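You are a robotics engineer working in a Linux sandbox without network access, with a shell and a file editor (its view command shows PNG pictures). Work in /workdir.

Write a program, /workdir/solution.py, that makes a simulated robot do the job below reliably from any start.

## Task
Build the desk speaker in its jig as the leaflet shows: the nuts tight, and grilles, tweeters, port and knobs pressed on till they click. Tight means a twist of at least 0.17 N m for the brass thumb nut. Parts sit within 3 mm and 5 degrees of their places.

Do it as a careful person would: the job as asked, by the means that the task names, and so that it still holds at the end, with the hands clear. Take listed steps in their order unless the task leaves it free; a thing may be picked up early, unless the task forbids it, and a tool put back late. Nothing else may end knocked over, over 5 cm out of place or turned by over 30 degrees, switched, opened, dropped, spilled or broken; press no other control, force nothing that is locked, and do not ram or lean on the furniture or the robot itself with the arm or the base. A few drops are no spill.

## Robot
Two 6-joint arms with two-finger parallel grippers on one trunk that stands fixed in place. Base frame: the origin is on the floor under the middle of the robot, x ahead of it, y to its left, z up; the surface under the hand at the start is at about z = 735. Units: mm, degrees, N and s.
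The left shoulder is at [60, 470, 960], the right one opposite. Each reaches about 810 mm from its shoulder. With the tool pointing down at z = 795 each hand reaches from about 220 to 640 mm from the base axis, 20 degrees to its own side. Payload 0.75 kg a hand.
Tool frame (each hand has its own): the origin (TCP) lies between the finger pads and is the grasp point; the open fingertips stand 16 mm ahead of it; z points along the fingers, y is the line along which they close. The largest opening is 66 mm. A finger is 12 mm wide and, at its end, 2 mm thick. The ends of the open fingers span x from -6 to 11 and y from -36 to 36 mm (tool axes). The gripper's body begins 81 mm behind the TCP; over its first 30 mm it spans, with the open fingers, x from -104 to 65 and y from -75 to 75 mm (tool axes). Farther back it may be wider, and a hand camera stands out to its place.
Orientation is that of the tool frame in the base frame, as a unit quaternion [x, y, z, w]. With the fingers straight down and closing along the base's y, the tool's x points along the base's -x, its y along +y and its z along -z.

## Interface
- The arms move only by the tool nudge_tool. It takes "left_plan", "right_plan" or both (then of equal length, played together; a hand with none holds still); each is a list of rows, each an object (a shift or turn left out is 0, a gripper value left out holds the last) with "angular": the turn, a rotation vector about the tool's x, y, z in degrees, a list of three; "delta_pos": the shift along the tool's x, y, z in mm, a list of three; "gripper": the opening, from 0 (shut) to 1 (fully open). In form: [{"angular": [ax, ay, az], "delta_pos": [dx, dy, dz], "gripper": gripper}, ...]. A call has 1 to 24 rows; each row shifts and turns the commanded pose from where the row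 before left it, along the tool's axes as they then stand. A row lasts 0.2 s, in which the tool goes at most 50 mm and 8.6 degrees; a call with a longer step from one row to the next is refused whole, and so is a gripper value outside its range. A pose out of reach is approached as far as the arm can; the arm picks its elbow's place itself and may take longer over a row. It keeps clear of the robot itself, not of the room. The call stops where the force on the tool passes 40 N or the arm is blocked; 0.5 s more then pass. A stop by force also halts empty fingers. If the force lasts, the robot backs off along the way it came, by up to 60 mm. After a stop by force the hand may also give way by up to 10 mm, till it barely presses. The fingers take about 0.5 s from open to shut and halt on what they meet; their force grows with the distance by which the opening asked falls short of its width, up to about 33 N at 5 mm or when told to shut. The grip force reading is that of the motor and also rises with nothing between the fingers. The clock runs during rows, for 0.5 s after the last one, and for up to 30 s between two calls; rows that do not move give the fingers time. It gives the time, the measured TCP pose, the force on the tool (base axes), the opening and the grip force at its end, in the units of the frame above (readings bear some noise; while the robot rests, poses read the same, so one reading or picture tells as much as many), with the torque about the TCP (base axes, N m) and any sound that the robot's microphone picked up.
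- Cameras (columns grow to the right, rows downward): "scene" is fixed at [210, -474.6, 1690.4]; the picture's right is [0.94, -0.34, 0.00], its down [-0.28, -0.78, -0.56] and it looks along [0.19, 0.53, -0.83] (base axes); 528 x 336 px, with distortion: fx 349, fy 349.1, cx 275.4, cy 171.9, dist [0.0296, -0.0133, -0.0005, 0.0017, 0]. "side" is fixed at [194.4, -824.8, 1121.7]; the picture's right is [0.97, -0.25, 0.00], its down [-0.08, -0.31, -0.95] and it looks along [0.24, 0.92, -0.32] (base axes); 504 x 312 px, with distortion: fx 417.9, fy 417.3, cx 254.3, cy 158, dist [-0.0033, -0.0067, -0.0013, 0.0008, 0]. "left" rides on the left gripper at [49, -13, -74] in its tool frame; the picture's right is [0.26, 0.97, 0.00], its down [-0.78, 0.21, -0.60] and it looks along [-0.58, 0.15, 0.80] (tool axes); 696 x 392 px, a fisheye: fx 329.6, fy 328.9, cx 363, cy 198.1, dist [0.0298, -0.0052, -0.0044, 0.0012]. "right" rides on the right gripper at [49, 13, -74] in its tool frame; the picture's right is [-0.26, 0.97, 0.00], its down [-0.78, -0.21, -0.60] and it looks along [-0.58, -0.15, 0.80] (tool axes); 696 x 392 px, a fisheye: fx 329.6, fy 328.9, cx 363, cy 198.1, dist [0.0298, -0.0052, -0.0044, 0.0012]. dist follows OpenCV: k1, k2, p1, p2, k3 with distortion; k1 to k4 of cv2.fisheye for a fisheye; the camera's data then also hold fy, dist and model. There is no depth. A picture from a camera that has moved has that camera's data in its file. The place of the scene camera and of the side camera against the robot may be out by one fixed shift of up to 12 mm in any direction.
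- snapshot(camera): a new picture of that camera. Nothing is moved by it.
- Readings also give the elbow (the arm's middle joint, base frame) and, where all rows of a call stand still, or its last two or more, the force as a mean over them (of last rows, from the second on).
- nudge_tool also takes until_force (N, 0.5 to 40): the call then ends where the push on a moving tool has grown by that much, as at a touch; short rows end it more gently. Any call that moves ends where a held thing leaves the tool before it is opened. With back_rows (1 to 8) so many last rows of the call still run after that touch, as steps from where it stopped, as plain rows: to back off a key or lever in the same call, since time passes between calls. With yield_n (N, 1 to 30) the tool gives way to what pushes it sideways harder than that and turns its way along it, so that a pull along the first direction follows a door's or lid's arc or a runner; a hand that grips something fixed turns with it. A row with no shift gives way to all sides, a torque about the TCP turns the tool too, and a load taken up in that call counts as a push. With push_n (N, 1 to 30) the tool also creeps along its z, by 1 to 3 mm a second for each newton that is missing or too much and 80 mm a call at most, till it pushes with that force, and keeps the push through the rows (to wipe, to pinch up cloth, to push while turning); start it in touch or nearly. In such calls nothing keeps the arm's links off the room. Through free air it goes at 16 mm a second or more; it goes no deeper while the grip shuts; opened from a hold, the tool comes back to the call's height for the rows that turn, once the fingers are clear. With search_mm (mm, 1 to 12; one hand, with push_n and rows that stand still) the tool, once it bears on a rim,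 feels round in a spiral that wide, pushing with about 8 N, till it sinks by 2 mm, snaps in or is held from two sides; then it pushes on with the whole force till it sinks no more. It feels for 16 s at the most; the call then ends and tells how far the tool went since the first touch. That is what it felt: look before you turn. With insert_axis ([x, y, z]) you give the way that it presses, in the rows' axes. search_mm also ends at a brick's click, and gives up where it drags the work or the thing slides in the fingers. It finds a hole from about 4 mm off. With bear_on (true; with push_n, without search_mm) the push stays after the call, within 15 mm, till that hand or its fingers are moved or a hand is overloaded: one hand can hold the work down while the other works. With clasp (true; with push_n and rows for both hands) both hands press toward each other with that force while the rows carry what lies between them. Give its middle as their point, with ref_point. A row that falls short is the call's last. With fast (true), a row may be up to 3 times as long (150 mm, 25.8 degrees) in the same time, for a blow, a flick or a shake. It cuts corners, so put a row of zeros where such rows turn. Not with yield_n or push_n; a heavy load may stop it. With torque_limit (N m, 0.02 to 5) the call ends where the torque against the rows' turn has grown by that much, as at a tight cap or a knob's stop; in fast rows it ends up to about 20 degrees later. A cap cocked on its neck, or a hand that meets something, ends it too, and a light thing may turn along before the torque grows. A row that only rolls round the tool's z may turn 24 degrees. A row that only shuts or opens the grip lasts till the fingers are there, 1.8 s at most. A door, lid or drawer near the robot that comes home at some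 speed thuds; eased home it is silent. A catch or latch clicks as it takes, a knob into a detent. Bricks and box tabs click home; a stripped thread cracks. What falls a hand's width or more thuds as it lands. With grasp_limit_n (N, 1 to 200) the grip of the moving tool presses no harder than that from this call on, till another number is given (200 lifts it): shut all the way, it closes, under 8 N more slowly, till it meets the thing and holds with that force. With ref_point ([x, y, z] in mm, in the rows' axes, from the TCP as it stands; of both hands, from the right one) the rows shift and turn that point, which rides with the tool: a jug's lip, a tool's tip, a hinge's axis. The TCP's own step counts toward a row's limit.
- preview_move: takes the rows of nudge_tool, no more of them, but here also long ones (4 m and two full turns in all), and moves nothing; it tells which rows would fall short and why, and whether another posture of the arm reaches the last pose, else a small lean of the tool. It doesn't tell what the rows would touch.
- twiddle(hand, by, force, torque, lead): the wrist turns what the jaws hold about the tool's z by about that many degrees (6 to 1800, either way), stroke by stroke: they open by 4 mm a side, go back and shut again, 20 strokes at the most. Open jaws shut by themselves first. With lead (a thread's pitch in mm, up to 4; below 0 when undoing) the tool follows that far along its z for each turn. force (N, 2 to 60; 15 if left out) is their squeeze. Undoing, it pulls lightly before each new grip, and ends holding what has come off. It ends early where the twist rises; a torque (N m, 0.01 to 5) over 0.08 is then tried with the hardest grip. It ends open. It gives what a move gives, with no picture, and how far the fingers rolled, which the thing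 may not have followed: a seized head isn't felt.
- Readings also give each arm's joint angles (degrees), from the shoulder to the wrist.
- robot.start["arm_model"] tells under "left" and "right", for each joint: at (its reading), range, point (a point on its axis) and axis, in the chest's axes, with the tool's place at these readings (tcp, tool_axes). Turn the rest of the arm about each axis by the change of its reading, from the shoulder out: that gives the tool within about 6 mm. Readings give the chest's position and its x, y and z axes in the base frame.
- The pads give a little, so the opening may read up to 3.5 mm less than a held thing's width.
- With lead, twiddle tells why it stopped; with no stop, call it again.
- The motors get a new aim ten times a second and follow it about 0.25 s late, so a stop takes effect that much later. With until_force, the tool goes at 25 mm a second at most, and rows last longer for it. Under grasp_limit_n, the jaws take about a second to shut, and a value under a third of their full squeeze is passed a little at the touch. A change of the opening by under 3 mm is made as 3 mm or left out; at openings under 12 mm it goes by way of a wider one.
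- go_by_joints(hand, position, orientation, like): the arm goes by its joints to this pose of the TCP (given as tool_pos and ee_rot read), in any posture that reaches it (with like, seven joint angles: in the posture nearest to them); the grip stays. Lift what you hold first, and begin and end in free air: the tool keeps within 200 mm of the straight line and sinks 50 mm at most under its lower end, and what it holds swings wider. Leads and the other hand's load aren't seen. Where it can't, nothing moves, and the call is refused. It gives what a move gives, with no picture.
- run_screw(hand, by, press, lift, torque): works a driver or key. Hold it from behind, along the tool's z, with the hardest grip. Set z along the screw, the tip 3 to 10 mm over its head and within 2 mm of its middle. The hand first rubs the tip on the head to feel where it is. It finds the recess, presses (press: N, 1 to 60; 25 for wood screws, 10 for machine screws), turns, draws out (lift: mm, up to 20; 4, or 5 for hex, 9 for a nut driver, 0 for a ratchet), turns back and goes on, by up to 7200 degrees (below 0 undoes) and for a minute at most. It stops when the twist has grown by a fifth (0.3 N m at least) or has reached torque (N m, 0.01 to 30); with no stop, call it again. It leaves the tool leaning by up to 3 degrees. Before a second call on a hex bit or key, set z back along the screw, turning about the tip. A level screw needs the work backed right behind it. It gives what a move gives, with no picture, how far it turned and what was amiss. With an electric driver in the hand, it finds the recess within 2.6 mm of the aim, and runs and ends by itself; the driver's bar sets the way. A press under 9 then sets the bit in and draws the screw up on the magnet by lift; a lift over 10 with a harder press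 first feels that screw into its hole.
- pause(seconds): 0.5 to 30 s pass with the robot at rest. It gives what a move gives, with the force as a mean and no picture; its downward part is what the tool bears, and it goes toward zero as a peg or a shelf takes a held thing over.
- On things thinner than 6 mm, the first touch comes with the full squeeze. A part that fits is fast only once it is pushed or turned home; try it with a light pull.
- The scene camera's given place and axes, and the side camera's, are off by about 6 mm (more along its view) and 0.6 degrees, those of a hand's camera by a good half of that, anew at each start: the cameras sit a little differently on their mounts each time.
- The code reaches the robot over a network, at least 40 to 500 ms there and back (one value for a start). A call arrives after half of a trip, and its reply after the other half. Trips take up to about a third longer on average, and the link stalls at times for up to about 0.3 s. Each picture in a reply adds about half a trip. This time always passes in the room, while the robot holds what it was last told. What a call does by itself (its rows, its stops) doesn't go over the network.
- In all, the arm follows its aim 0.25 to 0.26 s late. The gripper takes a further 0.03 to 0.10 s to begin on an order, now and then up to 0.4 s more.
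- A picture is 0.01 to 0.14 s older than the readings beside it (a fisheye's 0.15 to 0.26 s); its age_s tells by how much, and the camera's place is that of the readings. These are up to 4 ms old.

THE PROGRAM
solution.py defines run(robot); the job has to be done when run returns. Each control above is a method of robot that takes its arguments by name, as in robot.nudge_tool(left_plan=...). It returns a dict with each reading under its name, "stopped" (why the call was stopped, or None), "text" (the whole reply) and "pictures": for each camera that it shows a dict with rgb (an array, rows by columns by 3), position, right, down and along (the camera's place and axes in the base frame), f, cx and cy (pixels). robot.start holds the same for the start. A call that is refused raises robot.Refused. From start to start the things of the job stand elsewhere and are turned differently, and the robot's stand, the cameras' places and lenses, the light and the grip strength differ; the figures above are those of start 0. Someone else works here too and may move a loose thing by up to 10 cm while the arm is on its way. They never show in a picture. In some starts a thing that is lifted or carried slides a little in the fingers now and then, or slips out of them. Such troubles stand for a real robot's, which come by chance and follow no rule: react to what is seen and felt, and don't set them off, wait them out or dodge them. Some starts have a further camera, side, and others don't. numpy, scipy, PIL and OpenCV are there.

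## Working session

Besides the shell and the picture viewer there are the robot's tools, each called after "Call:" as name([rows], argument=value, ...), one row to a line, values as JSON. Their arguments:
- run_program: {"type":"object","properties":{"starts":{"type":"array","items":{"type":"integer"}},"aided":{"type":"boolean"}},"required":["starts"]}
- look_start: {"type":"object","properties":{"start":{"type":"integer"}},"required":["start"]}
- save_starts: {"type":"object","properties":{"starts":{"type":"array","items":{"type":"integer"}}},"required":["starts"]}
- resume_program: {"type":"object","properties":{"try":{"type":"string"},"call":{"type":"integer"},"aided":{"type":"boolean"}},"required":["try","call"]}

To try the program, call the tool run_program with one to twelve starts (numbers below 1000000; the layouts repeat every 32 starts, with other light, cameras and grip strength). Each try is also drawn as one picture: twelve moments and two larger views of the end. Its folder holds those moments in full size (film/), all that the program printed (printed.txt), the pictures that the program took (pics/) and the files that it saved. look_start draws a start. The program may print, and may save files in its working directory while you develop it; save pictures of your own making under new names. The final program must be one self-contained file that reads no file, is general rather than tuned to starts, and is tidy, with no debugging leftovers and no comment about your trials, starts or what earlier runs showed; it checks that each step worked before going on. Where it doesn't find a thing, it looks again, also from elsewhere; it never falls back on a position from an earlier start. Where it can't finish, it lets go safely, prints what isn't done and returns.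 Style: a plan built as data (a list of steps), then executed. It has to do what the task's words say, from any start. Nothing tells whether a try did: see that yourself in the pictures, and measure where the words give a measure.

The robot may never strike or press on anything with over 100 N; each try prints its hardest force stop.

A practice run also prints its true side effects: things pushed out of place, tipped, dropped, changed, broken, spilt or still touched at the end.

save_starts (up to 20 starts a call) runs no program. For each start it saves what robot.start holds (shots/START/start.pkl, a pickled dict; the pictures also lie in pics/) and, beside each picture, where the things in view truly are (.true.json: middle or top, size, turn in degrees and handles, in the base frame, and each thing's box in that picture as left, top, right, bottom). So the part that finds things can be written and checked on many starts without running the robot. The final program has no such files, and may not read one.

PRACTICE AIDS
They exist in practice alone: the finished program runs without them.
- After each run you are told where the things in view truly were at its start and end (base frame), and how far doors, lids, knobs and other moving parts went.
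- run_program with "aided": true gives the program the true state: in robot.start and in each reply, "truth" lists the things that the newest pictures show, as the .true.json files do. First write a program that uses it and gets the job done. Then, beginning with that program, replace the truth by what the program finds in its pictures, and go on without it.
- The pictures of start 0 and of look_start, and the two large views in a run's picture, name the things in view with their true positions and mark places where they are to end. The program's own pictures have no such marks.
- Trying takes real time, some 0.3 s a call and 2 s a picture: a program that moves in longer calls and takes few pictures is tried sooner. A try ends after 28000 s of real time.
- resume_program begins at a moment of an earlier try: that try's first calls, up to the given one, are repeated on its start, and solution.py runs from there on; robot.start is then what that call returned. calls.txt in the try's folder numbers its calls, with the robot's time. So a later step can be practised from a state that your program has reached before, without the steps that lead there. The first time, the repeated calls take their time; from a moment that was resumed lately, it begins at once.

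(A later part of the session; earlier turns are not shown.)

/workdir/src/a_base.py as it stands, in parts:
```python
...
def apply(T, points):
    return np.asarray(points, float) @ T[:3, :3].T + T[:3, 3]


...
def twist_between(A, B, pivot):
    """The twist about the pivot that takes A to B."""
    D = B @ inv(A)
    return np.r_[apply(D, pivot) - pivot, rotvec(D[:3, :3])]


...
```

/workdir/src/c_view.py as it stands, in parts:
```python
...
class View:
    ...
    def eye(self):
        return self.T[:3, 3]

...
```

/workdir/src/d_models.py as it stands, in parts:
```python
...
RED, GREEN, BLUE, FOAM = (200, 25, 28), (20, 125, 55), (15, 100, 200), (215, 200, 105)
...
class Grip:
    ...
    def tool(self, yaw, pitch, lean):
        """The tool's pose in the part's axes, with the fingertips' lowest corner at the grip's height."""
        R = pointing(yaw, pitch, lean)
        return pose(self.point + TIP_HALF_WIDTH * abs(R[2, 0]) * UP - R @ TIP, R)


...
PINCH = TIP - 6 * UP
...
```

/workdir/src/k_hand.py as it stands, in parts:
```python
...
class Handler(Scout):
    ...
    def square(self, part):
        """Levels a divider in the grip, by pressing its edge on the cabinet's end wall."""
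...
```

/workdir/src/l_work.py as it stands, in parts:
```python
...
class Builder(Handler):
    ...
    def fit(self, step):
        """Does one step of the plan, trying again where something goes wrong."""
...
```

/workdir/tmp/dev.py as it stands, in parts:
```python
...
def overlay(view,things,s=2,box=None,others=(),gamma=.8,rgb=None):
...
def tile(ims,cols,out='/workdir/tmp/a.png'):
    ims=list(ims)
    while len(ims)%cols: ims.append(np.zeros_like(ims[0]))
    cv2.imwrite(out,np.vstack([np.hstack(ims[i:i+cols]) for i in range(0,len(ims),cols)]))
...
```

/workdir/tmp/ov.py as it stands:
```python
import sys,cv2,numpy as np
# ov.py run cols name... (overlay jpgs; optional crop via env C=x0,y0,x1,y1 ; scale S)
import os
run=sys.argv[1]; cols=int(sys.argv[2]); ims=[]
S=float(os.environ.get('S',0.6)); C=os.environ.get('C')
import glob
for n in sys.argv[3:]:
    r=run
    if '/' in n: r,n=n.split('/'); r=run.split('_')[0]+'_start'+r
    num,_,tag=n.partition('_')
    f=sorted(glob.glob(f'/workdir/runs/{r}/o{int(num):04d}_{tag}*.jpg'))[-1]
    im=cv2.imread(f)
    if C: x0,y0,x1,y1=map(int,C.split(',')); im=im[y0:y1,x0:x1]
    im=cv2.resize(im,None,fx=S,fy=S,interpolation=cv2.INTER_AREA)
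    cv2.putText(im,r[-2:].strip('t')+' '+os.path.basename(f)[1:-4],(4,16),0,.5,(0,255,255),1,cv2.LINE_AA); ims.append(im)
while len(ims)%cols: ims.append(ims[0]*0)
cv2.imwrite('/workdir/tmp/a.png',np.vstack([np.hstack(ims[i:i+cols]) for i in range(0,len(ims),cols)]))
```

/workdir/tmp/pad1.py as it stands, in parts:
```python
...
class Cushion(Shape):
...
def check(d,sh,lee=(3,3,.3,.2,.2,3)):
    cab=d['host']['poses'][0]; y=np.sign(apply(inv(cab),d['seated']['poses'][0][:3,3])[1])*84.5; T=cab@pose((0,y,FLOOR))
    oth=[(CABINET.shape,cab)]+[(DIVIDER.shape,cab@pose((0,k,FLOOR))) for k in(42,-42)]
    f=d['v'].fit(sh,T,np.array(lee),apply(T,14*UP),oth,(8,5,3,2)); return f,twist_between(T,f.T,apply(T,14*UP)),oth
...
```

```bash
cd /workdir/tmp; cat > pad2.py <<'E'
from pad1 import *
for size,r in [((78,46,28),2.5),((78,46,28),3),((77.5,45.5,28),2.5),((77,45,28),2),((77.5,46,27.5),2.5),((78,45.5,27.5),2.5),((77,46,28),2.5),((78,45,28),2.5)]:
    sh=Cushion(size,r,FOAM); Q=[check(d,sh,(3,3,.7,.3,.3,3)) for d in D]; print(size,r,'%.3f'%np.mean([f.share for f,_,_ in Q]))
sh=Cushion((78,46,28),2.5,FOAM); ims=[]; ih=[]
for d in D:
    f,t,oth=check(d,sh,(3,3,.7,.3,.3,3)); v=d['vh']; T0=d['held']['poses'][0]; pads=apply(v.tool,PINCH); axes=np.kron(np.eye(2),v.tool[:3,:3])
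    out=[]
    for dw in (0,1.5):
        hs=Cushion((78,d['held']['width']+dw,28),2.5,FOAM)
        h=v.fit(hs,T0,axes@np.diag(np.square([3,.6,3,1,3,1]))@axes.T,pads,(),(8,5,3,2)); dd=twist_between(T0,h.T,T0[:3,3]); out.append((h.share,dd[[0,1,2,4]],(t-d['feed']-dd)[:2]))
    print(d['s'],d['c'],'%.2f'%f.share,t[[0,1,2,5]].round(1),'old res',(t-d['feed'])[:2].round(1),*['| %.2f %s res %s'%(a,b.round(1),c.round(1)) for a,b,c in out])
    ims.append(overlay(d['v'],[(sh,f.T)],1.6,(240,0,480,240),oth)); ih.append(overlay(v,[(hs,h.T)],1.3,(200,0,500,295)))
tile(ims,5); tile(ih,5,'/workdir/tmp/b.png')
E
python pad2.py
```

```text
(78, 46, 28) 2.5 0.827
(78, 46, 28) 3 0.820
(77.5, 45.5, 28) 2.5 0.827
(77, 45, 28) 2 0.828
(77.5, 46, 27.5) 2.5 0.810
(78, 45.5, 27.5) 2.5 0.836
(77, 46, 28) 2.5 0.781
(78, 45, 28) 2.5 0.842
5 312 0.94 [-1.  -0.3 -0.6  1.1] old res [-1.6 -0. ] | 0.67 [-1.6  0.5  1.9  1. ] res [ 0.  -0.5] | 0.83 [-0.3  0.7  0.7  0.1] res [-1.3 -0.7]
5 334 0.81 [-2.6  0.7 -0.3 -0.2] old res [-1.2 -0.2] | 0.85 [ 0.2  0.1  0.6 -0.6] res [-1.4 -0.3] | 0.85 [ 0.6 -0.5 -0.1 -0.9] res [-1.8  0.3]
7 246 0.97 [ 0.9  0.9 -0.9  0.9] old res [0.2 1.2] | 0.77 [-0.5  0.4  1.   0.2] res [0.6 0.9] | 0.82 [-0.1 -0.   0.   0.3] res [0.2 1.3]
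7 271 0.70 [-2.1 -0.7 -0.8 -1.8] old res [-1.4 -1.3] | 0.76 [ 0.8  0.1  0.1 -0.7] res [-2.2 -1.4] | 0.73 [ 1.8  0.8 -1.4 -3.6] res [-3.2 -2.1]
12 253 0.81 [ 0.7  1.4 -0.6 -0.1] old res [0.3 0.8] | 0.84 [ 0.6  0.3 -0.4 -1. ] res [-0.3  0.4] | 0.82 [ 0.9 -0.1 -3.2 -0.6] res [-0.6  0.9]
12 278 0.69 [-1.2 -0.9 -0.6 -0.4] old res [-1.4 -1.5] | 0.71 [-0.4 -0.   1.2  0.2] res [-0.9 -1.5] | 0.83 [ 0.  -0.3  0.5 -0. ] res [-1.4 -1.2]
19 182 1.00 [ 2.1  3.  -0.3  1.5] old res [0.1 1.5] | 0.81 [-1.3  0.8  0.9  0.2] res [1.3 0.7] | 0.81 [ 0.8  0.9 -1.1 -2. ] res [-0.7  0.6]
23 149 0.91 [-0.1  0.3  0.3  0.4] old res [ 0.1 -0.8] | 0.71 [ 0.5  0.5  0.9 -1.1] res [-0.4 -1.3] | 0.76 [ 0.9  1.1 -0.3 -1.2] res [-0.8 -1.8]
23 174 0.61 [ 2.4 -0.7 -0.6 -0.1] old res [ 2.7 -1.3] | 0.85 [ 1.3  0.2  0.2 -0.6] res [ 1.3 -1.5] | 0.85 [ 1.9 -1.  -1.4 -2.6] res [ 0.7 -0.3]
24 146 0.79 [ 3.1  1.4 -0.2  0.1] old res [3.  1.7] | 0.79 [ 2.7  2.1 -0.7 -0.3] res [ 0.3 -0.5] | 0.77 [ 3.5  2.5 -1.5 -1.4] res [-0.5 -0.9]
26 236 0.94 [ 0.8  0.7 -0.6 -0.1] old res [1.8 0.5] | 0.86 [ 2.1  1.  -0.7 -2. ] res [-0.4 -0.5] | 0.84 [ 2.3  0.5 -1.  -2.2] res [-0.5 -0. ]
26 261 0.82 [-0.1  2.  -0.3  0.7] old res [0.  1.3] | 0.78 [-0.2  0.3 -0.2  0.5] res [0.2 1. ] | 0.82 [ 0.8  0.6 -1.5 -0.5] res [-0.8  0.7]
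27 199 0.88 [-0.2  0.8 -0.4 -0.7] old res [0.9 2. ] | 0.77 [ 0.7  0.2 -0.6 -1.1] res [0.2 1.7] | 0.73 [ 1.1  0.1 -2.1 -1.4] res [-0.3  1.9]
27 221 0.75 [ 1.8 -2.7 -0.4 -0.7] old res [ 1.2 -1.6] | 0.79 [ 0.7 -0.4 -0.6 -1.3] res [ 0.5 -1.3] | 0.63 [ 1.4  0.  -1.8 -2.2] res [-0.2 -1.7]
16 409 0.80 [ 3.  -0.4 -0.6  0.5] old res [4.3 0.9] | 0.72 [ 0.4  0.6  0.4 -1. ] res [3.9 0.3] | 0.60 [ 2.5  0.4 -2.  -2.7] res [1.8 0.5]
```

View /workdir/tmp/b.png

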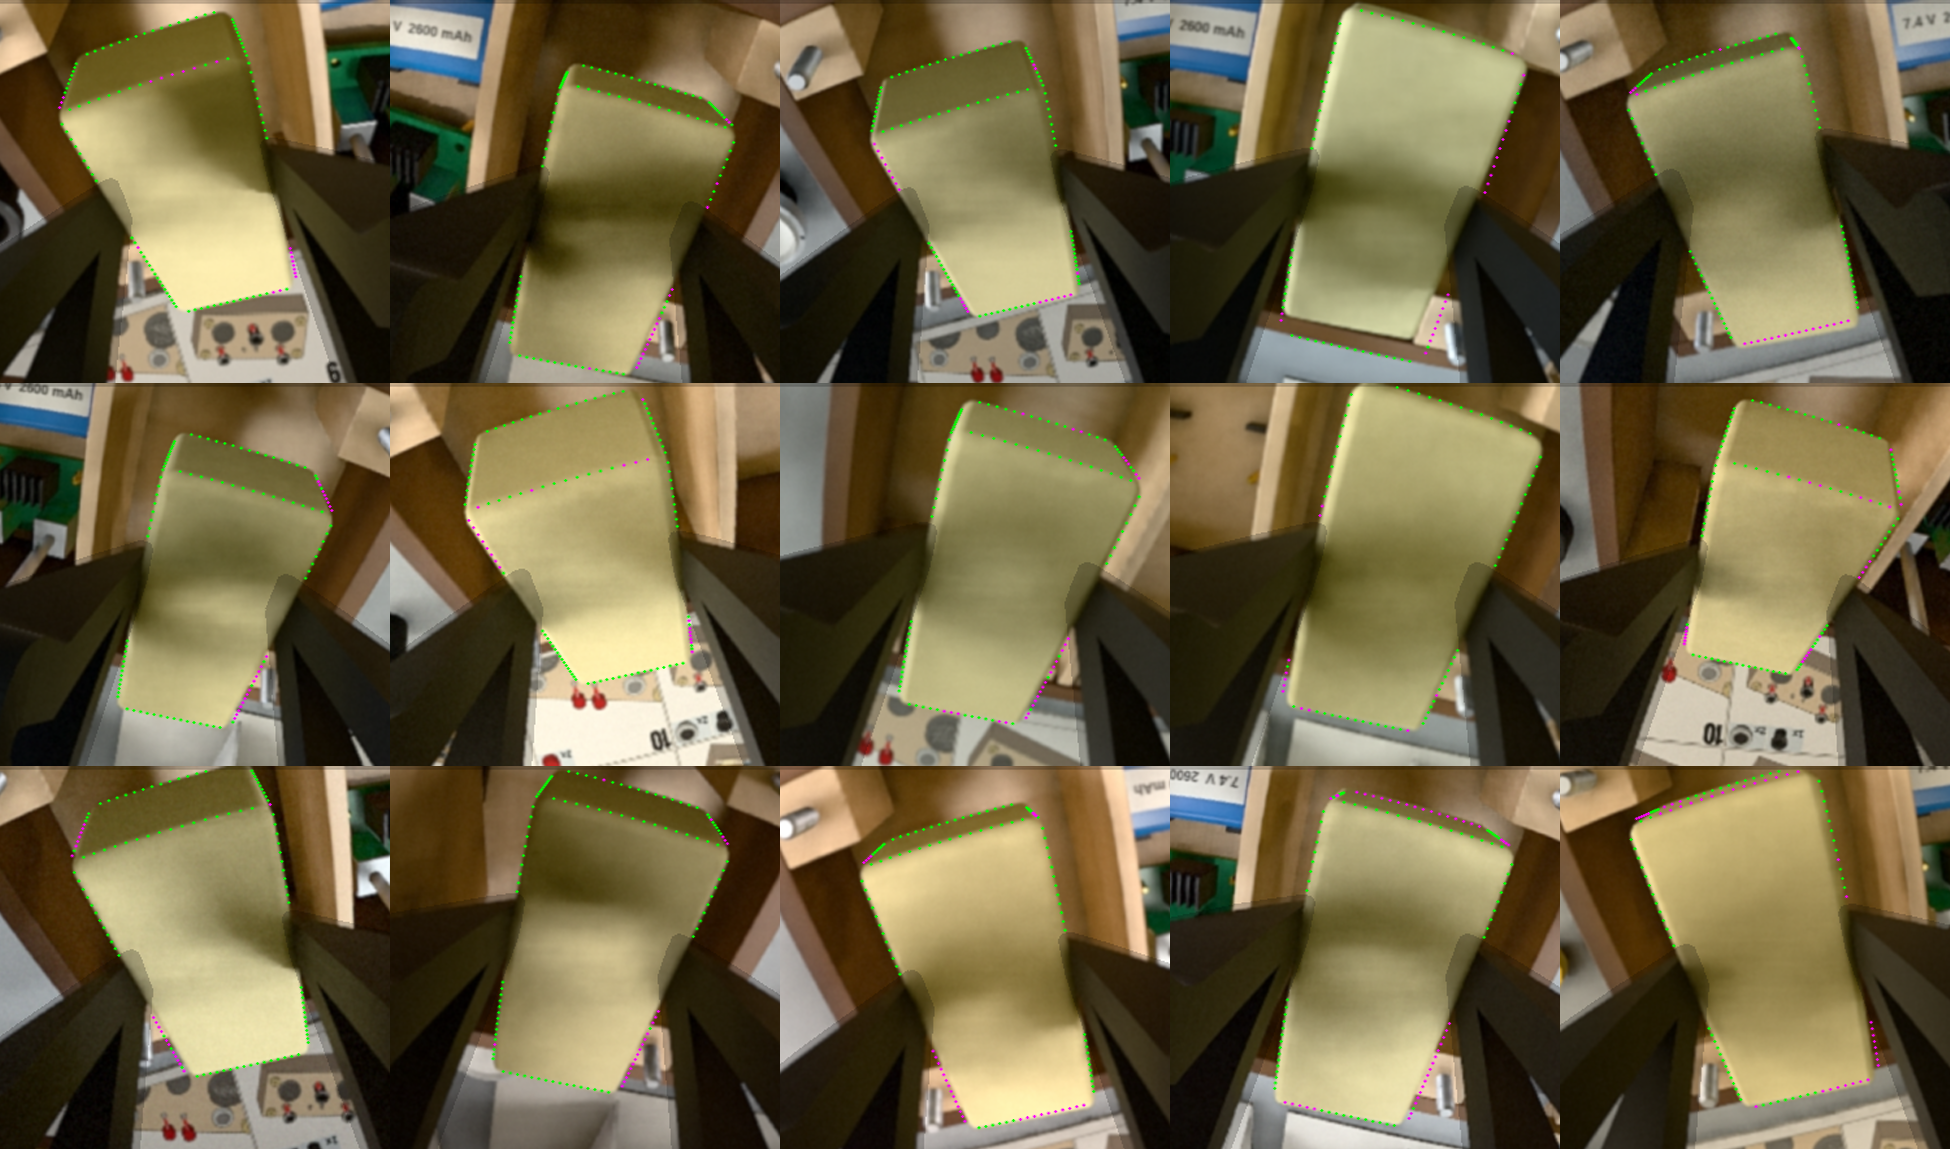

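```bash
cd /workdir; for s in 13 21; do awk '/ LEG /{print last3; print last2; print last1; print last; print "--"} / tighten | stroke /{last3=last2; last2=last1; last1=last; last=$0} END{print last3; print last2; print last1; print last}' runs/014_start$s/trace.txt | cut -c1-100 | grep -v '^$' | head -24; done; grep -E "tighten" runs/014_start13/trace.txt | tail -7; grep -E "dipped" runs/014_start{16,12}/trace.txt | cut -d: -f2; S=0.45 python tmp/ov.py 014_start26 3 133_seated 157_seated 7/98_seated 7/172_seated 26/109_seated 27/124_seated
```

```text
--
--
217 453s tighten 10.00 0.07 [-0.51 -0.85 -0.58 0.06 -0.25 -10.1] 22.60
218 454s tighten 20.00 0.05 [-0.71 -1.14 -0.72 -0.24 -0.03 -19.6] 22.20
219 455s tighten 30.00 0.20 [-0.56 -0.91 -0.50 -0.68 0.16 -29.2] 22.60
220 456s tighten 34.00 0.35 [-0.82 -0.55 -0.30 -0.81 0.67 -32.6] 22.60
--
293 605s tighten 10.00 0.12 [-0.01 1.33 1.06 -0.14 0.10 -8.90] 22.20
294 606s tighten 14.00 0.19 [1.10 1.27 0.89 0.00 0.02 -12.7] 22.20
295 607s tighten 18.00 0.24 [1.15 1.24 0.91 -0.03 -0.03 -16.2] 22.20
296 608s tighten 22.00 0.34 [1.52 1.09 0.75 -0.11 -0.11 -19.8] 22.20
--
293 605s tighten 10.00 0.12 [-0.01 1.33 1.06 -0.14 0.10 -8.90] 22.20
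294 606s tighten 14.00 0.19 [1.10 1.27 0.89 0.00 0.02 -12.7] 22.20
295 607s tighten 18.00 0.24 [1.15 1.24 0.91 -0.03 -0.03 -16.2] 22.20
296 608s tighten 22.00 0.34 [1.52 1.09 0.75 -0.11 -0.11 -19.8] 22.20
--
373 775s tighten 18.00 0.17 [0.45 1.28 0.96 -0.06 -0.17 -17.0] 24.10
374 776s tighten 22.00 0.04 [0.49 1.19 0.74 0.02 -0.06 -21.5] 23.70
375 778s tighten 32.00 -0.05 [0.79 1.39 0.83 0.07 -0.22 -32.1] 22.60
376 779s tighten 42.00 0.27 [0.63 0.72 0.82 -0.11 -0.04 -40.1] 22.20
--
71 200s tighten 40.00 -0.05 [-0.91 -0.38 -1.39 -0.09 0.10 -39.9] 22.30
72 202s tighten 50.00 -0.01 [-0.72 -0.22 -1.43 -0.10 0.18 -49.6] 22.30
73 206s stroke 1.95 0.18 [0.81 0.17 1.99 0.04 0.20 -178.9] 22.30
76 212s tighten 10.00 0.37 [0.09 -0.46 -1.12 -0.81 -0.47 -7.95] 22.80
--
371 749s tighten 30.00 0.01 [3.78 -2.36 14.4 -0.39 -1.42 -30.2] 0.00
372 750s tighten 40.00 -0.01 [3.63 -2.85 10.9 -0.52 -1.42 -39.8] 0.00
373 751s tighten 50.00 -0.05 [3.31 -2.96 12.9 -0.19 -1.74 -50.1] 0.00
374 754s stroke 4.78 -0.08 [3.27 -3.53 19.4 0.42 -2.11 -90.0] 22.00
--
371 749s tighten 30.00 0.01 [3.78 -2.36 14.4 -0.39 -1.42 -30.2] 0.00
372 750s tighten 40.00 -0.01 [3.63 -2.85 10.9 -0.52 -1.42 -39.8] 0.00
373 751s tighten 50.00 -0.05 [3.31 -2.96 12.9 -0.19 -1.74 -50.1] 0.00
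374 754s stroke 4.78 -0.08 [3.27 -3.53 19.4 0.42 -2.11 -90.0] 22.00
--
371 749s tighten 30.00 0.01 [3.78 -2.36 14.4 -0.39 -1.42 -30.2] 0.00
372 750s tighten 40.00 -0.01 [3.63 -2.85 10.9 -0.52 -1.42 -39.8] 0.00
373 751s tighten 50.00 -0.05 [3.31 -2.96 12.9 -0.19 -1.74 -50.1] 0.00
374 754s stroke 4.78 -0.08 [3.27 -3.53 19.4 0.42 -2.11 -90.0] 22.00
367 764s tighten 50.00 0.05 [0.82 0.87 0.62 0.10 -0.31 -49.3] 22.20
371 773s tighten 10.00 0.23 [-0.14 0.68 0.76 -0.16 -0.15 -8.17] 23.70
372 774s tighten 14.00 0.18 [0.34 1.38 1.05 -0.05 -0.03 -12.6] 24.10
373 775s tighten 18.00 0.17 [0.45 1.28 0.96 -0.06 -0.17 -17.0] 24.10
374 776s tighten 22.00 0.04 [0.49 1.19 0.74 0.02 -0.06 -21.5] 23.70
375 778s tighten 32.00 -0.05 [0.79 1.39 0.83 0.07 -0.22 -32.1] 22.60
376 779s tighten 42.00 0.27 [0.63 0.72 0.82 -0.11 -0.04 -40.1] 22.20
34 95s dipped [0.03 1.30 1.40 0.19 0.20 -0.22]
80 187s dipped [2.12 2.01 51.3 0.03 -0.26 0.53]
100 222s dipped [1.25 1.98 49.7 -0.07 0.23 0.53]
119 255s dipped [1.27 2.56 49.8 -0.17 0.05 0.36]
143 302s dipped [0.72 -0.90 50.0 0.12 0.04 0.04]
172 359s dipped [-2.87 -2.25 50.7 -0.49 0.00 -0.41]
195 398s dipped [-3.50 -2.81 52.5 -0.30 -0.18 -0.33]
215 432s dipped [-1.78 -1.46 52.8 -0.22 -0.14 -0.37]
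235 466s dipped [-4.94 -3.85 51.7 -0.21 0.18 -0.15]
254 499s dipped [-2.59 -2.01 52.3 -0.66 -0.05 -0.14]
298 579s dipped [0.65 1.56 52.9 -0.24 -0.40 -0.07]
318 614s dipped [0.89 1.19 51.4 0.02 -0.22 0.05]
342 654s dipped [0.55 2.25 49.9 -0.30 0.09 0.59]
364 691s dipped [0.66 1.54 49.2 -0.32 0.06 0.11]
49 117s dipped [1.06 0.81 3.04 -0.25 -0.33 -0.20]
92 201s dipped [-1.02 0.17 50.7 0.11 0.02 -0.06]
112 234s dipped [-0.45 0.81 53.5 -0.31 -0.25 0.23]
132 267s dipped [-0.40 -1.50 55.6 -0.60 -0.27 0.03]
152 300s dipped [-0.11 1.32 52.5 -0.18 -0.35 0.19]
174 336s dipped [0.33 1.58 49.8 0.05 0.13 0.24]
201 386s dipped [-0.66 0.78 51.5 -0.20 0.01 -0.05]
```

View /workdir/tmp/a.png

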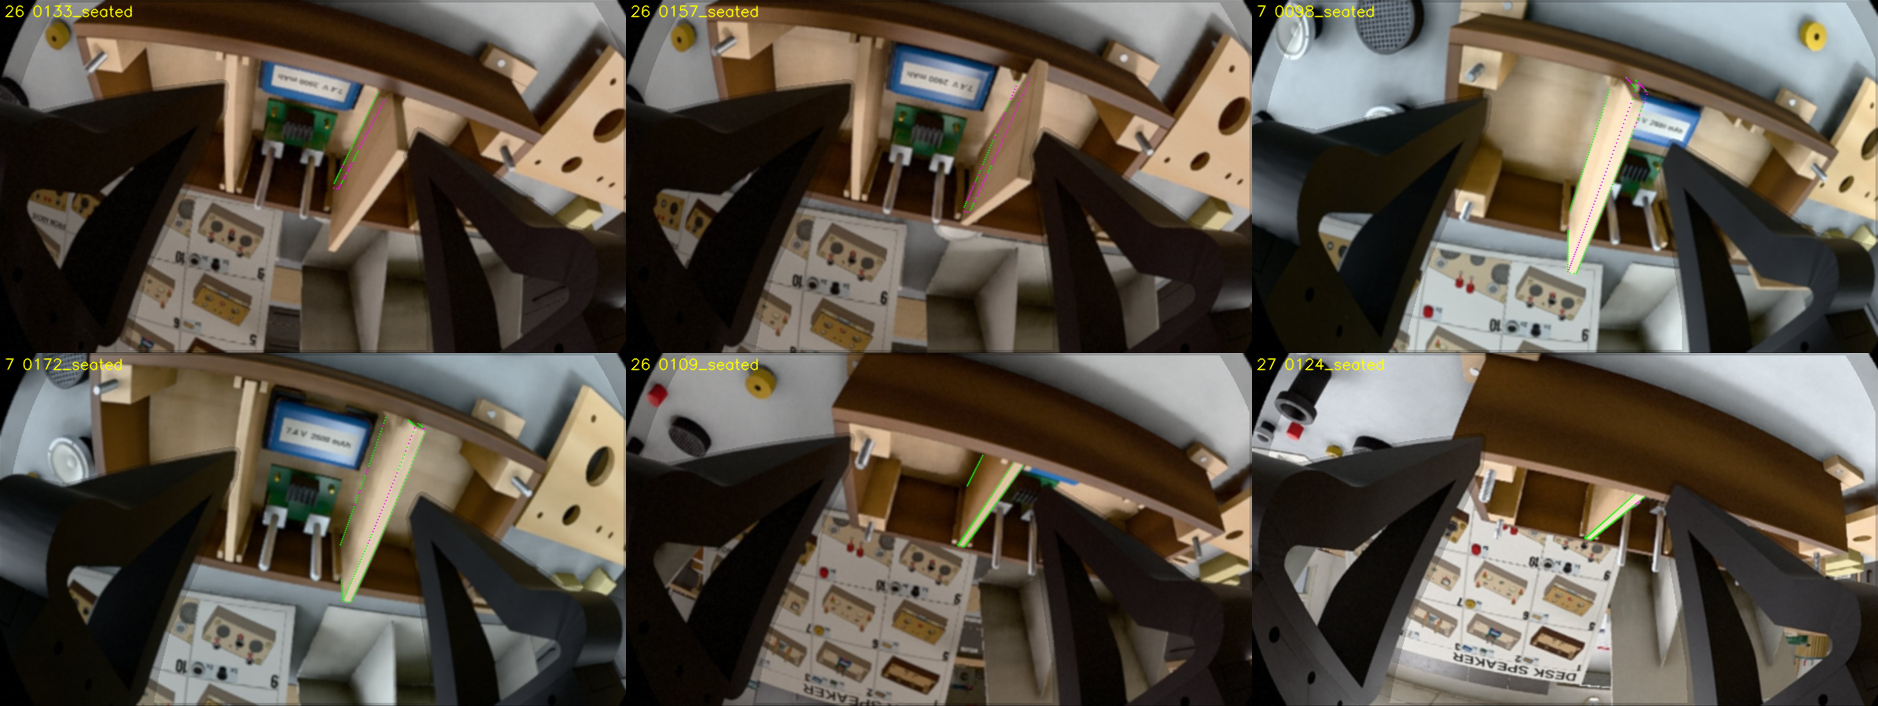

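```bash
cd /workdir; cp -r src src_014; wc -l src/*; cat src/a_base.py src/b_shape.py src/c_view.py
```

```text
   102 src/a_base.py
   144 src/b_shape.py
   157 src/c_view.py
   193 src/d_models.py
   162 src/e_kin.py
    90 src/f_find.py
   264 src/g_arms.py
   191 src/h_bench.py
   166 src/i_plan.py
   175 src/j_move.py
   192 src/k_hand.py
   212 src/l_work.py
    38 src/m_run.py
  2086 total
from contextlib import suppress
from itertools import product

import cv2
import numpy as np
from scipy.spatial.transform import Rotation

cv2.setNumThreads(1)

# ---------------------------------------------------------------------------------------------
# Poses: 4 x 4 matrices, millimetres and degrees
# ---------------------------------------------------------------------------------------------

UP = np.array([0.0, 0.0, 1.0])
TABLE = 735.0


def rot_y(angle):
    c, s = np.cos(np.radians(angle)), np.sin(np.radians(angle))
    return np.array([[c, 0, s], [0, 1, 0], [-s, 0, c]])


def rot_z(angle):
    c, s = np.cos(np.radians(angle)), np.sin(np.radians(angle))
    return np.array([[c, -s, 0], [s, c, 0], [0, 0, 1]])


def rot(vector):
    return cv2.Rodrigues(np.radians(np.asarray(vector, float)))[0]


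def rotvec(R):
    return Rotation.from_matrix(R).as_rotvec(degrees=True)


def pose(p=(0, 0, 0), R=None):
    T = np.eye(4)
    T[:3, 3] = p
    if R is not None:
        T[:3, :3] = R
    return T


def upright(x, y, z, yaw=0.0):
    return pose((x, y, z), rot_z(yaw))


def inv(T):
    return pose(-T[:3, :3].T @ T[:3, 3], T[:3, :3].T)


def apply(T, points):
    return np.asarray(points, float) @ T[:3, :3].T + T[:3, 3]


def shifted(T, by):
    return pose(T[:3, 3] + by, T[:3, :3])


def lifted(T, height):
    return shifted(T, height * UP)


def turned(T, R, pivot):
    return pose(pivot + R @ (T[:3, 3] - pivot), R @ T[:3, :3])


def twisted(T, twist, pivot):
    """T turned by twist[3:] about the pivot, then shifted by twist[:3]."""
    return shifted(turned(T, rot(twist[3:]), pivot), twist[:3])


def twist_between(A, B, pivot):
    """The twist about the pivot that takes A to B."""
    D = B @ inv(A)
    return np.r_[apply(D, pivot) - pivot, rotvec(D[:3, :3])]


def yaw_of(T):
    return np.degrees(np.arctan2(T[1, 0] - T[0, 1], T[0, 0] + T[1, 1]))


def levelled(T):
    return upright(*T[:3, 3], yaw_of(T))


def tilt_of(T):
    return np.degrees(np.arccos(np.clip(T[2, 2], -1, 1)))


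def wrap(angle, period=360.0):
    return (angle + period / 2) % period - period / 2


def unit(v):
    return v / np.maximum(np.linalg.norm(v, axis=-1, keepdims=True), 1e-12)


def distance(A, B):
    """The level distance between two poses."""
    return float(np.linalg.norm(A[:2, 3] - B[:2, 3]))


# ---------------------------------------------------------------------------------------------
# Shapes: coloured boxes and upright cylinders
# ---------------------------------------------------------------------------------------------

SIDE_SHADE = 0.55


def box(x, y, z, colour, edges=True):
    return "box", np.array([sorted(x), sorted(y), sorted(z)], float).T.ravel(), colour, edges


def cylinder(x, y, z, diameter, colour, edges=True):
    return "cylinder", np.array([x, y, z[0], diameter / 2, 0, z[1]], float), colour, edges


def spot(x, y, z, diameter, colour):
    """A hole or a round patch in a top face."""
    return cylinder(x, y, (z, z + 0.02), diameter, colour)


def span(middle, size):
    return middle - size / 2, middle + size / 2


class Shape:
    """A rigid thing made of solids, with points spread along its edges.

    plain: it looks so like its surroundings that the light decides which side of an edge is the brighter."""

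    def __init__(self, solids, spacing=3.0, plain=False):
        solids = sorted(solids, key=lambda solid: solid[0])
        self.solids = solids
        self.boxes = np.array([s[1] for s in solids if s[0] == "box"]).reshape(-1, 6)
        self.cylinders = np.array([s[1] for s in solids if s[0] == "cylinder"]).reshape(-1, 6)
        self.colours = np.array([s[2] for s in solids], float)
        self.spacing, self.plain = spacing, plain
        rows = [np.c_[points, tangents, np.full(len(points), i)]
                for i, (kind, size, _, edges) in enumerate(solids) if edges
                for points, tangents in (self._box_edges if kind == "box" else self._rims)(size)]
        self.rigid_edges = np.vstack(rows + [np.zeros((0, 7))])
        ends = np.vstack([self.boxes[:, :3], self.boxes[:, 3:]] + [
            [[x - r, y - r, z0], [x + r, y + r, z1]] for x, y, z0, r, _, z1 in self.cylinders])
        self.low, self.high = ends.min(0), ends.max(0)

    def _spread(self, start, end):
        count = max(1, int(np.linalg.norm(end - start) / self.spacing))
        along = (np.arange(count) + 0.5)[:, None] / count
        return start + along * (end - start), np.tile(unit(end - start), (count, 1))

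    def _box_edges(self, size):
        for axis in range(3):
            for a in (0, 3):
                for b in (0, 3):
                    i, j = (axis + 1) % 3, (axis + 2) % 3
                    start = size[:3].copy()
                    start[i], start[j] = size[i + a], size[j + b]
                    end = start.copy()
                    end[axis] = size[axis + 3]
                    if end[axis] - start[axis] > 1.0:
                        yield self._spread(start, end)

    def _rims(self, size):
        x, y, z0, radius, _, z1 = size
        angle = np.linspace(0, 2 * np.pi, max(10, int(2 * np.pi * radius / self.spacing)), False)
        c, s = np.cos(angle), np.sin(angle)
        for z in (z1, z0) if z1 - z0 > 0.5 else (z1,):
            yield np.c_[x + radius * c, y + radius * s, z + 0 * c], np.c_[-s, c, 0 * c]

    def edges(self, eye):
        """Rows of point, tangent and solid, with the cylinders' outlines as seen from the eye."""
        rows = [self.rigid_edges]
        for i, (x, y, z0, radius, _, z1) in enumerate(self.cylinders, len(self.boxes)):
            away = np.hypot(eye[0] - x, eye[1] - y)
            if self.solids[i][3] and z1 - z0 > 2 and away > radius * 1.2:
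                for side in (-1, 1):
                    a = np.arctan2(eye[1] - y, eye[0] - x) + side * np.arccos(radius / away)
                    foot = np.array([x + radius * np.cos(a), y + radius * np.sin(a), z0])
                    points, tangents = self._spread(foot, foot + (z1 - z0) * UP)
                    rows.append(np.c_[points, tangents, np.full(len(points), i)])
        return np.vstack(rows)

    def cast(self, eye, rays):
        """How far each ray goes till it meets the shape, and the colour there."""
        reach = np.full(len(rays), np.inf)
        colour = np.zeros((len(rays), 3))
        inverse = 1 / np.where(np.abs(rays) < 1e-9, 1e-9, rays)
        a, b = (self.low - eye) * inverse, (self.high - eye) * inverse
        near = np.flatnonzero(np.minimum(a, b).max(1) <= np.maximum(a, b).min(1))
        if not len(near):
            return reach, colour
        rays, inverse = rays[near], inverse[near]

        def slab(table, axis):
            a = np.outer(inverse[:, axis], table[:, axis] - eye[axis])
            b = np.outer(inverse[:, axis], table[:, axis + 3] - eye[axis])
            return np.minimum(a, b), np.maximum(a, b)

        (x0, x1), (y0, y1) = slab(self.boxes, 0), slab(self.boxes, 1)
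        offset = self.cylinders[:, :2] - eye[:2]
        flat = np.maximum((rays[:, :2] ** 2).sum(1), 1e-12)[:, None]
        middle = rays[:, :2] @ offset.T / flat
        half = middle ** 2 - ((offset ** 2).sum(1) - self.cylinders[:, 3] ** 2) / flat
        half = np.where(half > 0, np.sqrt(np.abs(half)), -1.0)
        side_in = np.hstack([np.maximum(x0, y0), middle - half])
        side_out = np.hstack([np.minimum(x1, y1), middle + half])
        top_in, top_out = slab(np.vstack([self.boxes, self.cylinders]), 2)
        enter = np.maximum(side_in, top_in)
        enter[(enter > np.minimum(side_out, top_out)) | (enter < 0)] = np.inf
        first = np.arange(len(rays)), enter.argmin(1)
        reach[near] = enter[first]
        shade = np.where(top_in[first] > side_in[first], 1.0, SIDE_SHADE)
        colour[near] = self.colours[first[1]] * shade[:, None]
        return reach, colour

    def seen(self, view, T, others=(), most=500):
        """The edge points in sight, with the colour step that is expected across each: zero for any."""
        rows = self.edges(apply(inv(T), view.eye))
        rows = rows[view.shows(view.project(apply(T, rows[:, :3])))]
        if len(rows) > 4 * most:
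            rows = rows[np.linspace(0, len(rows) - 1, 4 * most).astype(int)]
        points = apply(T, rows[:, :3])
        pixels, normals = view.normals(points, rows[:, 3:6] @ T[:3, :3].T)
        rays = view.rays(np.vstack([pixels, pixels - 1.3 * normals, pixels + 1.3 * normals]))
        reach, colour, _ = cast_scene([(self, T), *others], view.eye, rays)
        reach, colour = reach.reshape(3, -1), colour.reshape(3, -1, 3)
        step = colour[2] - colour[1]
        contrast = np.linalg.norm(step, axis=1) / (np.linalg.norm(colour[1] + colour[2], axis=1) + 1)
        seen = (reach[0] > np.linalg.norm(points - view.eye, axis=1) - 0.3) & (self.plain | (contrast > 0.06))
        step[self.plain & (contrast < 0.36)] = 0
        return rows[seen], unit(step[seen])


def cast_scene(things, eye, rays):
    """Casts rays against (shape, pose) pairs and the table: their reach, colour and thing."""
    reach = np.where(rays[:, 2] < 0, (TABLE - 0.5 - eye[2]) / np.minimum(rays[:, 2], -1e-9), 1e5)
    colour = np.tile(np.array(GREY, float), (len(rays), 1))
    which = np.full(len(rays), -1)
    for i, (shape, T) in enumerate(things):
        far, seen = shape.cast(apply(inv(T), eye), rays @ T[:3, :3])
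        nearer = far < reach + (30 if i == 0 else 0) * (which < 0)
        reach[nearer], colour[nearer], which[nearer] = far[nearer], seen[nearer], i
    return reach, colour, which


# ---------------------------------------------------------------------------------------------
# Pictures, and fitting shapes to their edges
# ---------------------------------------------------------------------------------------------

class Fit:
    """A fitted pose: how well it is pinned down, and what share of its edges was found."""

    def __init__(self, T, information=None, share=0.0, count=0):
        self.T, self.information, self.share, self.count = T, information, share, count


class View:
    """One picture of a hand's fisheye camera, with the camera's pose T."""

    def __init__(self, picture, T):
        self.T = T
        self.image = cv2.GaussianBlur(picture["rgb"].astype(np.float32), (0, 0), 0.7)
        self.focal = np.array([picture["f"], picture.get("fy", picture["f"])])
        self.centre = np.array([picture["cx"], picture["cy"]])
        self.dist = np.asarray(picture["dist"], float)
        self.size = np.array(self.image.shape[1::-1])
        self.free = np.zeros(self.image.shape[:2], np.uint8)
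        cv2.circle(self.free, tuple(int(c) for c in self.centre), int(1.08 * self.focal[0]), 1, -1)
        self.free[:3] = self.free[-3:] = self.free[:, :3] = self.free[:, -3:] = 0

    @property
    def eye(self):
        return self.T[:3, 3]

    def _bent(self, angle):
        return angle * np.polyval(np.r_[self.dist[::-1], 1], angle ** 2)

    def project(self, points):
        local = (points - self.eye) @ self.T[:3, :3]
        radius = np.maximum(np.hypot(local[..., 0], local[..., 1]), 1e-9)
        angle = np.arctan2(radius, local[..., 2])
        bent = np.where(angle < 1.4, self._bent(angle), angle + 0.1)
        return self.centre + self.focal * local[..., :2] * (bent / radius)[..., None]

    def rays(self, pixels):
        flat = (np.asarray(pixels, float) - self.centre) / self.focal
        bent = np.maximum(np.linalg.norm(flat, axis=-1), 1e-9)
        angle = bent
        for _ in range(4):
            angle = angle + bent - self._bent(angle)
        local = np.concatenate([flat * (np.sin(angle) / bent)[..., None], np.cos(angle)[..., None]], -1)
        return local @ self.T[:3, :3].T

    def on_level(self, pixels, z):
        rays = self.rays(pixels)
        return self.eye + rays * ((z - self.eye[2]) / np.minimum(rays[..., 2:], -1e-3))

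    def sample(self, pixels, image=None):
        image = self.image if image is None else image
        grid = np.asarray(pixels, np.float32).reshape(len(pixels), -1, 2)
        values = cv2.remap(image, grid, None, cv2.INTER_LINEAR, borderMode=cv2.BORDER_REPLICATE)
        return values.reshape(np.shape(pixels)[:-1] + image.shape[2:])

    def shows(self, pixels):
        u = np.clip(np.rint(pixels), 0, self.size - 1).astype(int)
        return self.free[u[..., 1], u[..., 0]] > 0

    def hide(self, corners, margin=7):
        """Takes a convex piece of the hand out of what the picture is said to show."""
        along = np.linspace(0, 1, 6)[:, None, None, None]
        pixels = self.project((corners[:, None] * along + corners[None] * (1 - along)).reshape(-1, 3))
        hull = cv2.convexHull(np.rint(pixels).astype(np.int32))
        cv2.fillConvexPoly(self.free, hull, 0)
        cv2.polylines(self.free, [hull], True, 0, margin)

    def normals(self, points, tangents):
        pixels = self.project(points)
        along = unit(self.project(points + 0.1 * tangents) - pixels)
        return pixels, np.c_[-along[:, 1], along[:, 0]]

    def edge_offsets(self, pixels, normals, steps, reach):
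        """How far along its normal each edge lies in the picture, and how marked it is."""
        offsets = np.arange(-reach - 1.5, reach + 1.6, 0.5)
        line = pixels[:, None] + offsets[None, :, None] * normals[:, None]
        aside = np.c_[normals[:, 1], -normals[:, 0]][:, None]
        profile = sum(self.sample(line + k * aside) for k in (-1.2, 0, 1.2)) / 3
        change = profile[:, 2:] - profile[:, :-2]
        size = np.linalg.norm(change, axis=2)
        agreement = np.einsum("nkc,nc->nk", change, steps) / (size + 1e-3) + ~steps.any(1)[:, None]
        slope = size * np.clip(0.25 + 1.5 * agreement, 0, 1) * self.shows(line[:, 1:-1])
        middle = slope[:, 1:-1]
        peak = (middle >= slope[:, :-2]) & (middle > slope[:, 2:])
        marked = middle / (np.linalg.norm(profile[:, 2:-2], axis=2) + 60)
        merit = np.minimum(marked, 0.1) * peak * np.exp(-0.8 * (offsets[2:-2] / reach) ** 2)
        i, k = np.arange(len(pixels)), merit.argmax(1)
        a, b, c = slope[i, k], slope[i, k + 1], slope[i, k + 2]
        fine = np.clip(0.25 * (c - a) / np.maximum(2 * b - a - c, 1e-6), -0.3, 0.3)
        return offsets[2:-2][k] + fine, marked[i, k] * peak[i, k]

    def fit(self, shape, start, leeway, pivot=None, others=(), reaches=(6, 3, 2), prior=None):
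        """Moves the shape from its start pose onto the picture's edges.

        leeway: how far the pose may be from the prior, as a twist about the pivot."""
        prior = start if prior is None else prior
        pivot = prior[:3, 3] if pivot is None else pivot
        stiffness = np.diag(1 / np.square(leeway)) if np.ndim(leeway) == 1 else np.linalg.inv(leeway)
        twist = twist_between(prior, start, pivot)
        for reach in reaches:
            T = twisted(prior, twist, pivot)
            rows, steps = shape.seen(self, T, others)
            if len(rows) < 6:
                return Fit(T)
            points = apply(T, rows[:, :3])
            pixels, normals = self.normals(points, rows[:, 3:6] @ T[:3, :3].T)
            offsets, marked = self.edge_offsets(pixels, normals, steps, reach)
            pull = np.stack([((self.project(points + 0.1 * e) - pixels) * normals).sum(1) * 10
                             for e in np.eye(3)], 1)
            J = np.hstack([pull, np.radians(np.cross(points - pivot - twist[:3], pull))])
            trust = np.clip((marked - 0.012) / 0.04, 0, 1) * min(1.0, 60 / len(rows))
            change = np.zeros(6)
            for scale in np.geomspace(reach, max(0.5, reach / 6), 7):
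                weight = trust / (1 + ((offsets - J @ change) / scale) ** 2) ** 2 / max(0.5, reach / 6) ** 2
                information = J.T @ (J * weight[:, None])
                change = np.linalg.solve(information + stiffness, J.T @ (weight * offsets) - stiffness @ twist)
            twist = twist_between(prior, twisted(T, change, pivot + twist[:3]), pivot)
        found = (np.abs(offsets - J @ change) < 1.0) & (marked > 0.02)
        return Fit(twisted(prior, twist, pivot), information, found.mean(), int(found.sum()))

    def best_shifts(self, shape, T, radius, others=(), count=1):
        """The shifts in the picture that lay most of the shape's edges on matching ones."""
        rows, steps = shape.seen(self, T, others, most=300)
        if len(rows) < 6:
            return []
        pick = np.linspace(0, len(rows) - 1, min(len(rows), 250)).astype(int)
        rows, steps = rows[pick], steps[pick]
        pixels, normals = self.normals(apply(T, rows[:, :3]), rows[:, 3:6] @ T[:3, :3].T)
        soft = cv2.GaussianBlur(self.image, (0, 0), 1.5)
        scale = (self.free / (np.linalg.norm(soft, axis=2) + 60))[..., None].astype(np.float32)
        slopes = np.dstack([np.gradient(soft, axis=1) * scale, np.gradient(soft, axis=0) * scale])
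        slopes = np.pad(slopes, ((radius, radius), (radius, radius), (0, 0)))
        total = np.zeros((radius + 1, radius + 1), np.float32)
        for (u, v), normal, step in zip(np.rint(pixels).astype(int), normals, steps):
            patch = slopes[v:v + 2 * radius + 1:2, u:u + 2 * radius + 1:2]
            across = patch[..., :3] * np.float32(normal[0]) + patch[..., 3:] * np.float32(normal[1])
            total += np.clip(across @ np.float32(step) if step.any() else np.abs(across).sum(2) / 2, -0.01, 0.03)
        peaks = np.argwhere(total == cv2.dilate(total, np.ones((5, 5))))
        peaks = peaks[np.argsort(-total[tuple(peaks.T)])[:count]]
        return [(total[v, u] / len(rows) / 0.03, pixels.mean(0), 2.0 * np.array([u, v]) - radius)
                for v, u in peaks]

    def search(self, shape, prior, leeway, pivot, radius, others=(), variants=(), tries=2):
        """Fits a shape that may be far from its prior in the picture."""
        starts = []
        for T in (prior, *variants):
            for score, middle, shift in self.best_shifts(shape, T, radius, others, tries):
                a, b = self.rays([middle, middle + shift])
                starts.append((score, turned(T, rot(np.degrees(np.cross(a, b))), self.eye)))
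        starts.sort(key=lambda start: -start[0])
        fits = [self.fit(shape, T, leeway, pivot, others, (12, 8, 5, 3, 2), prior) for _, T in starts[:tries]]
        return max(fits, key=lambda fit: fit.share, default=Fit(prior))
```

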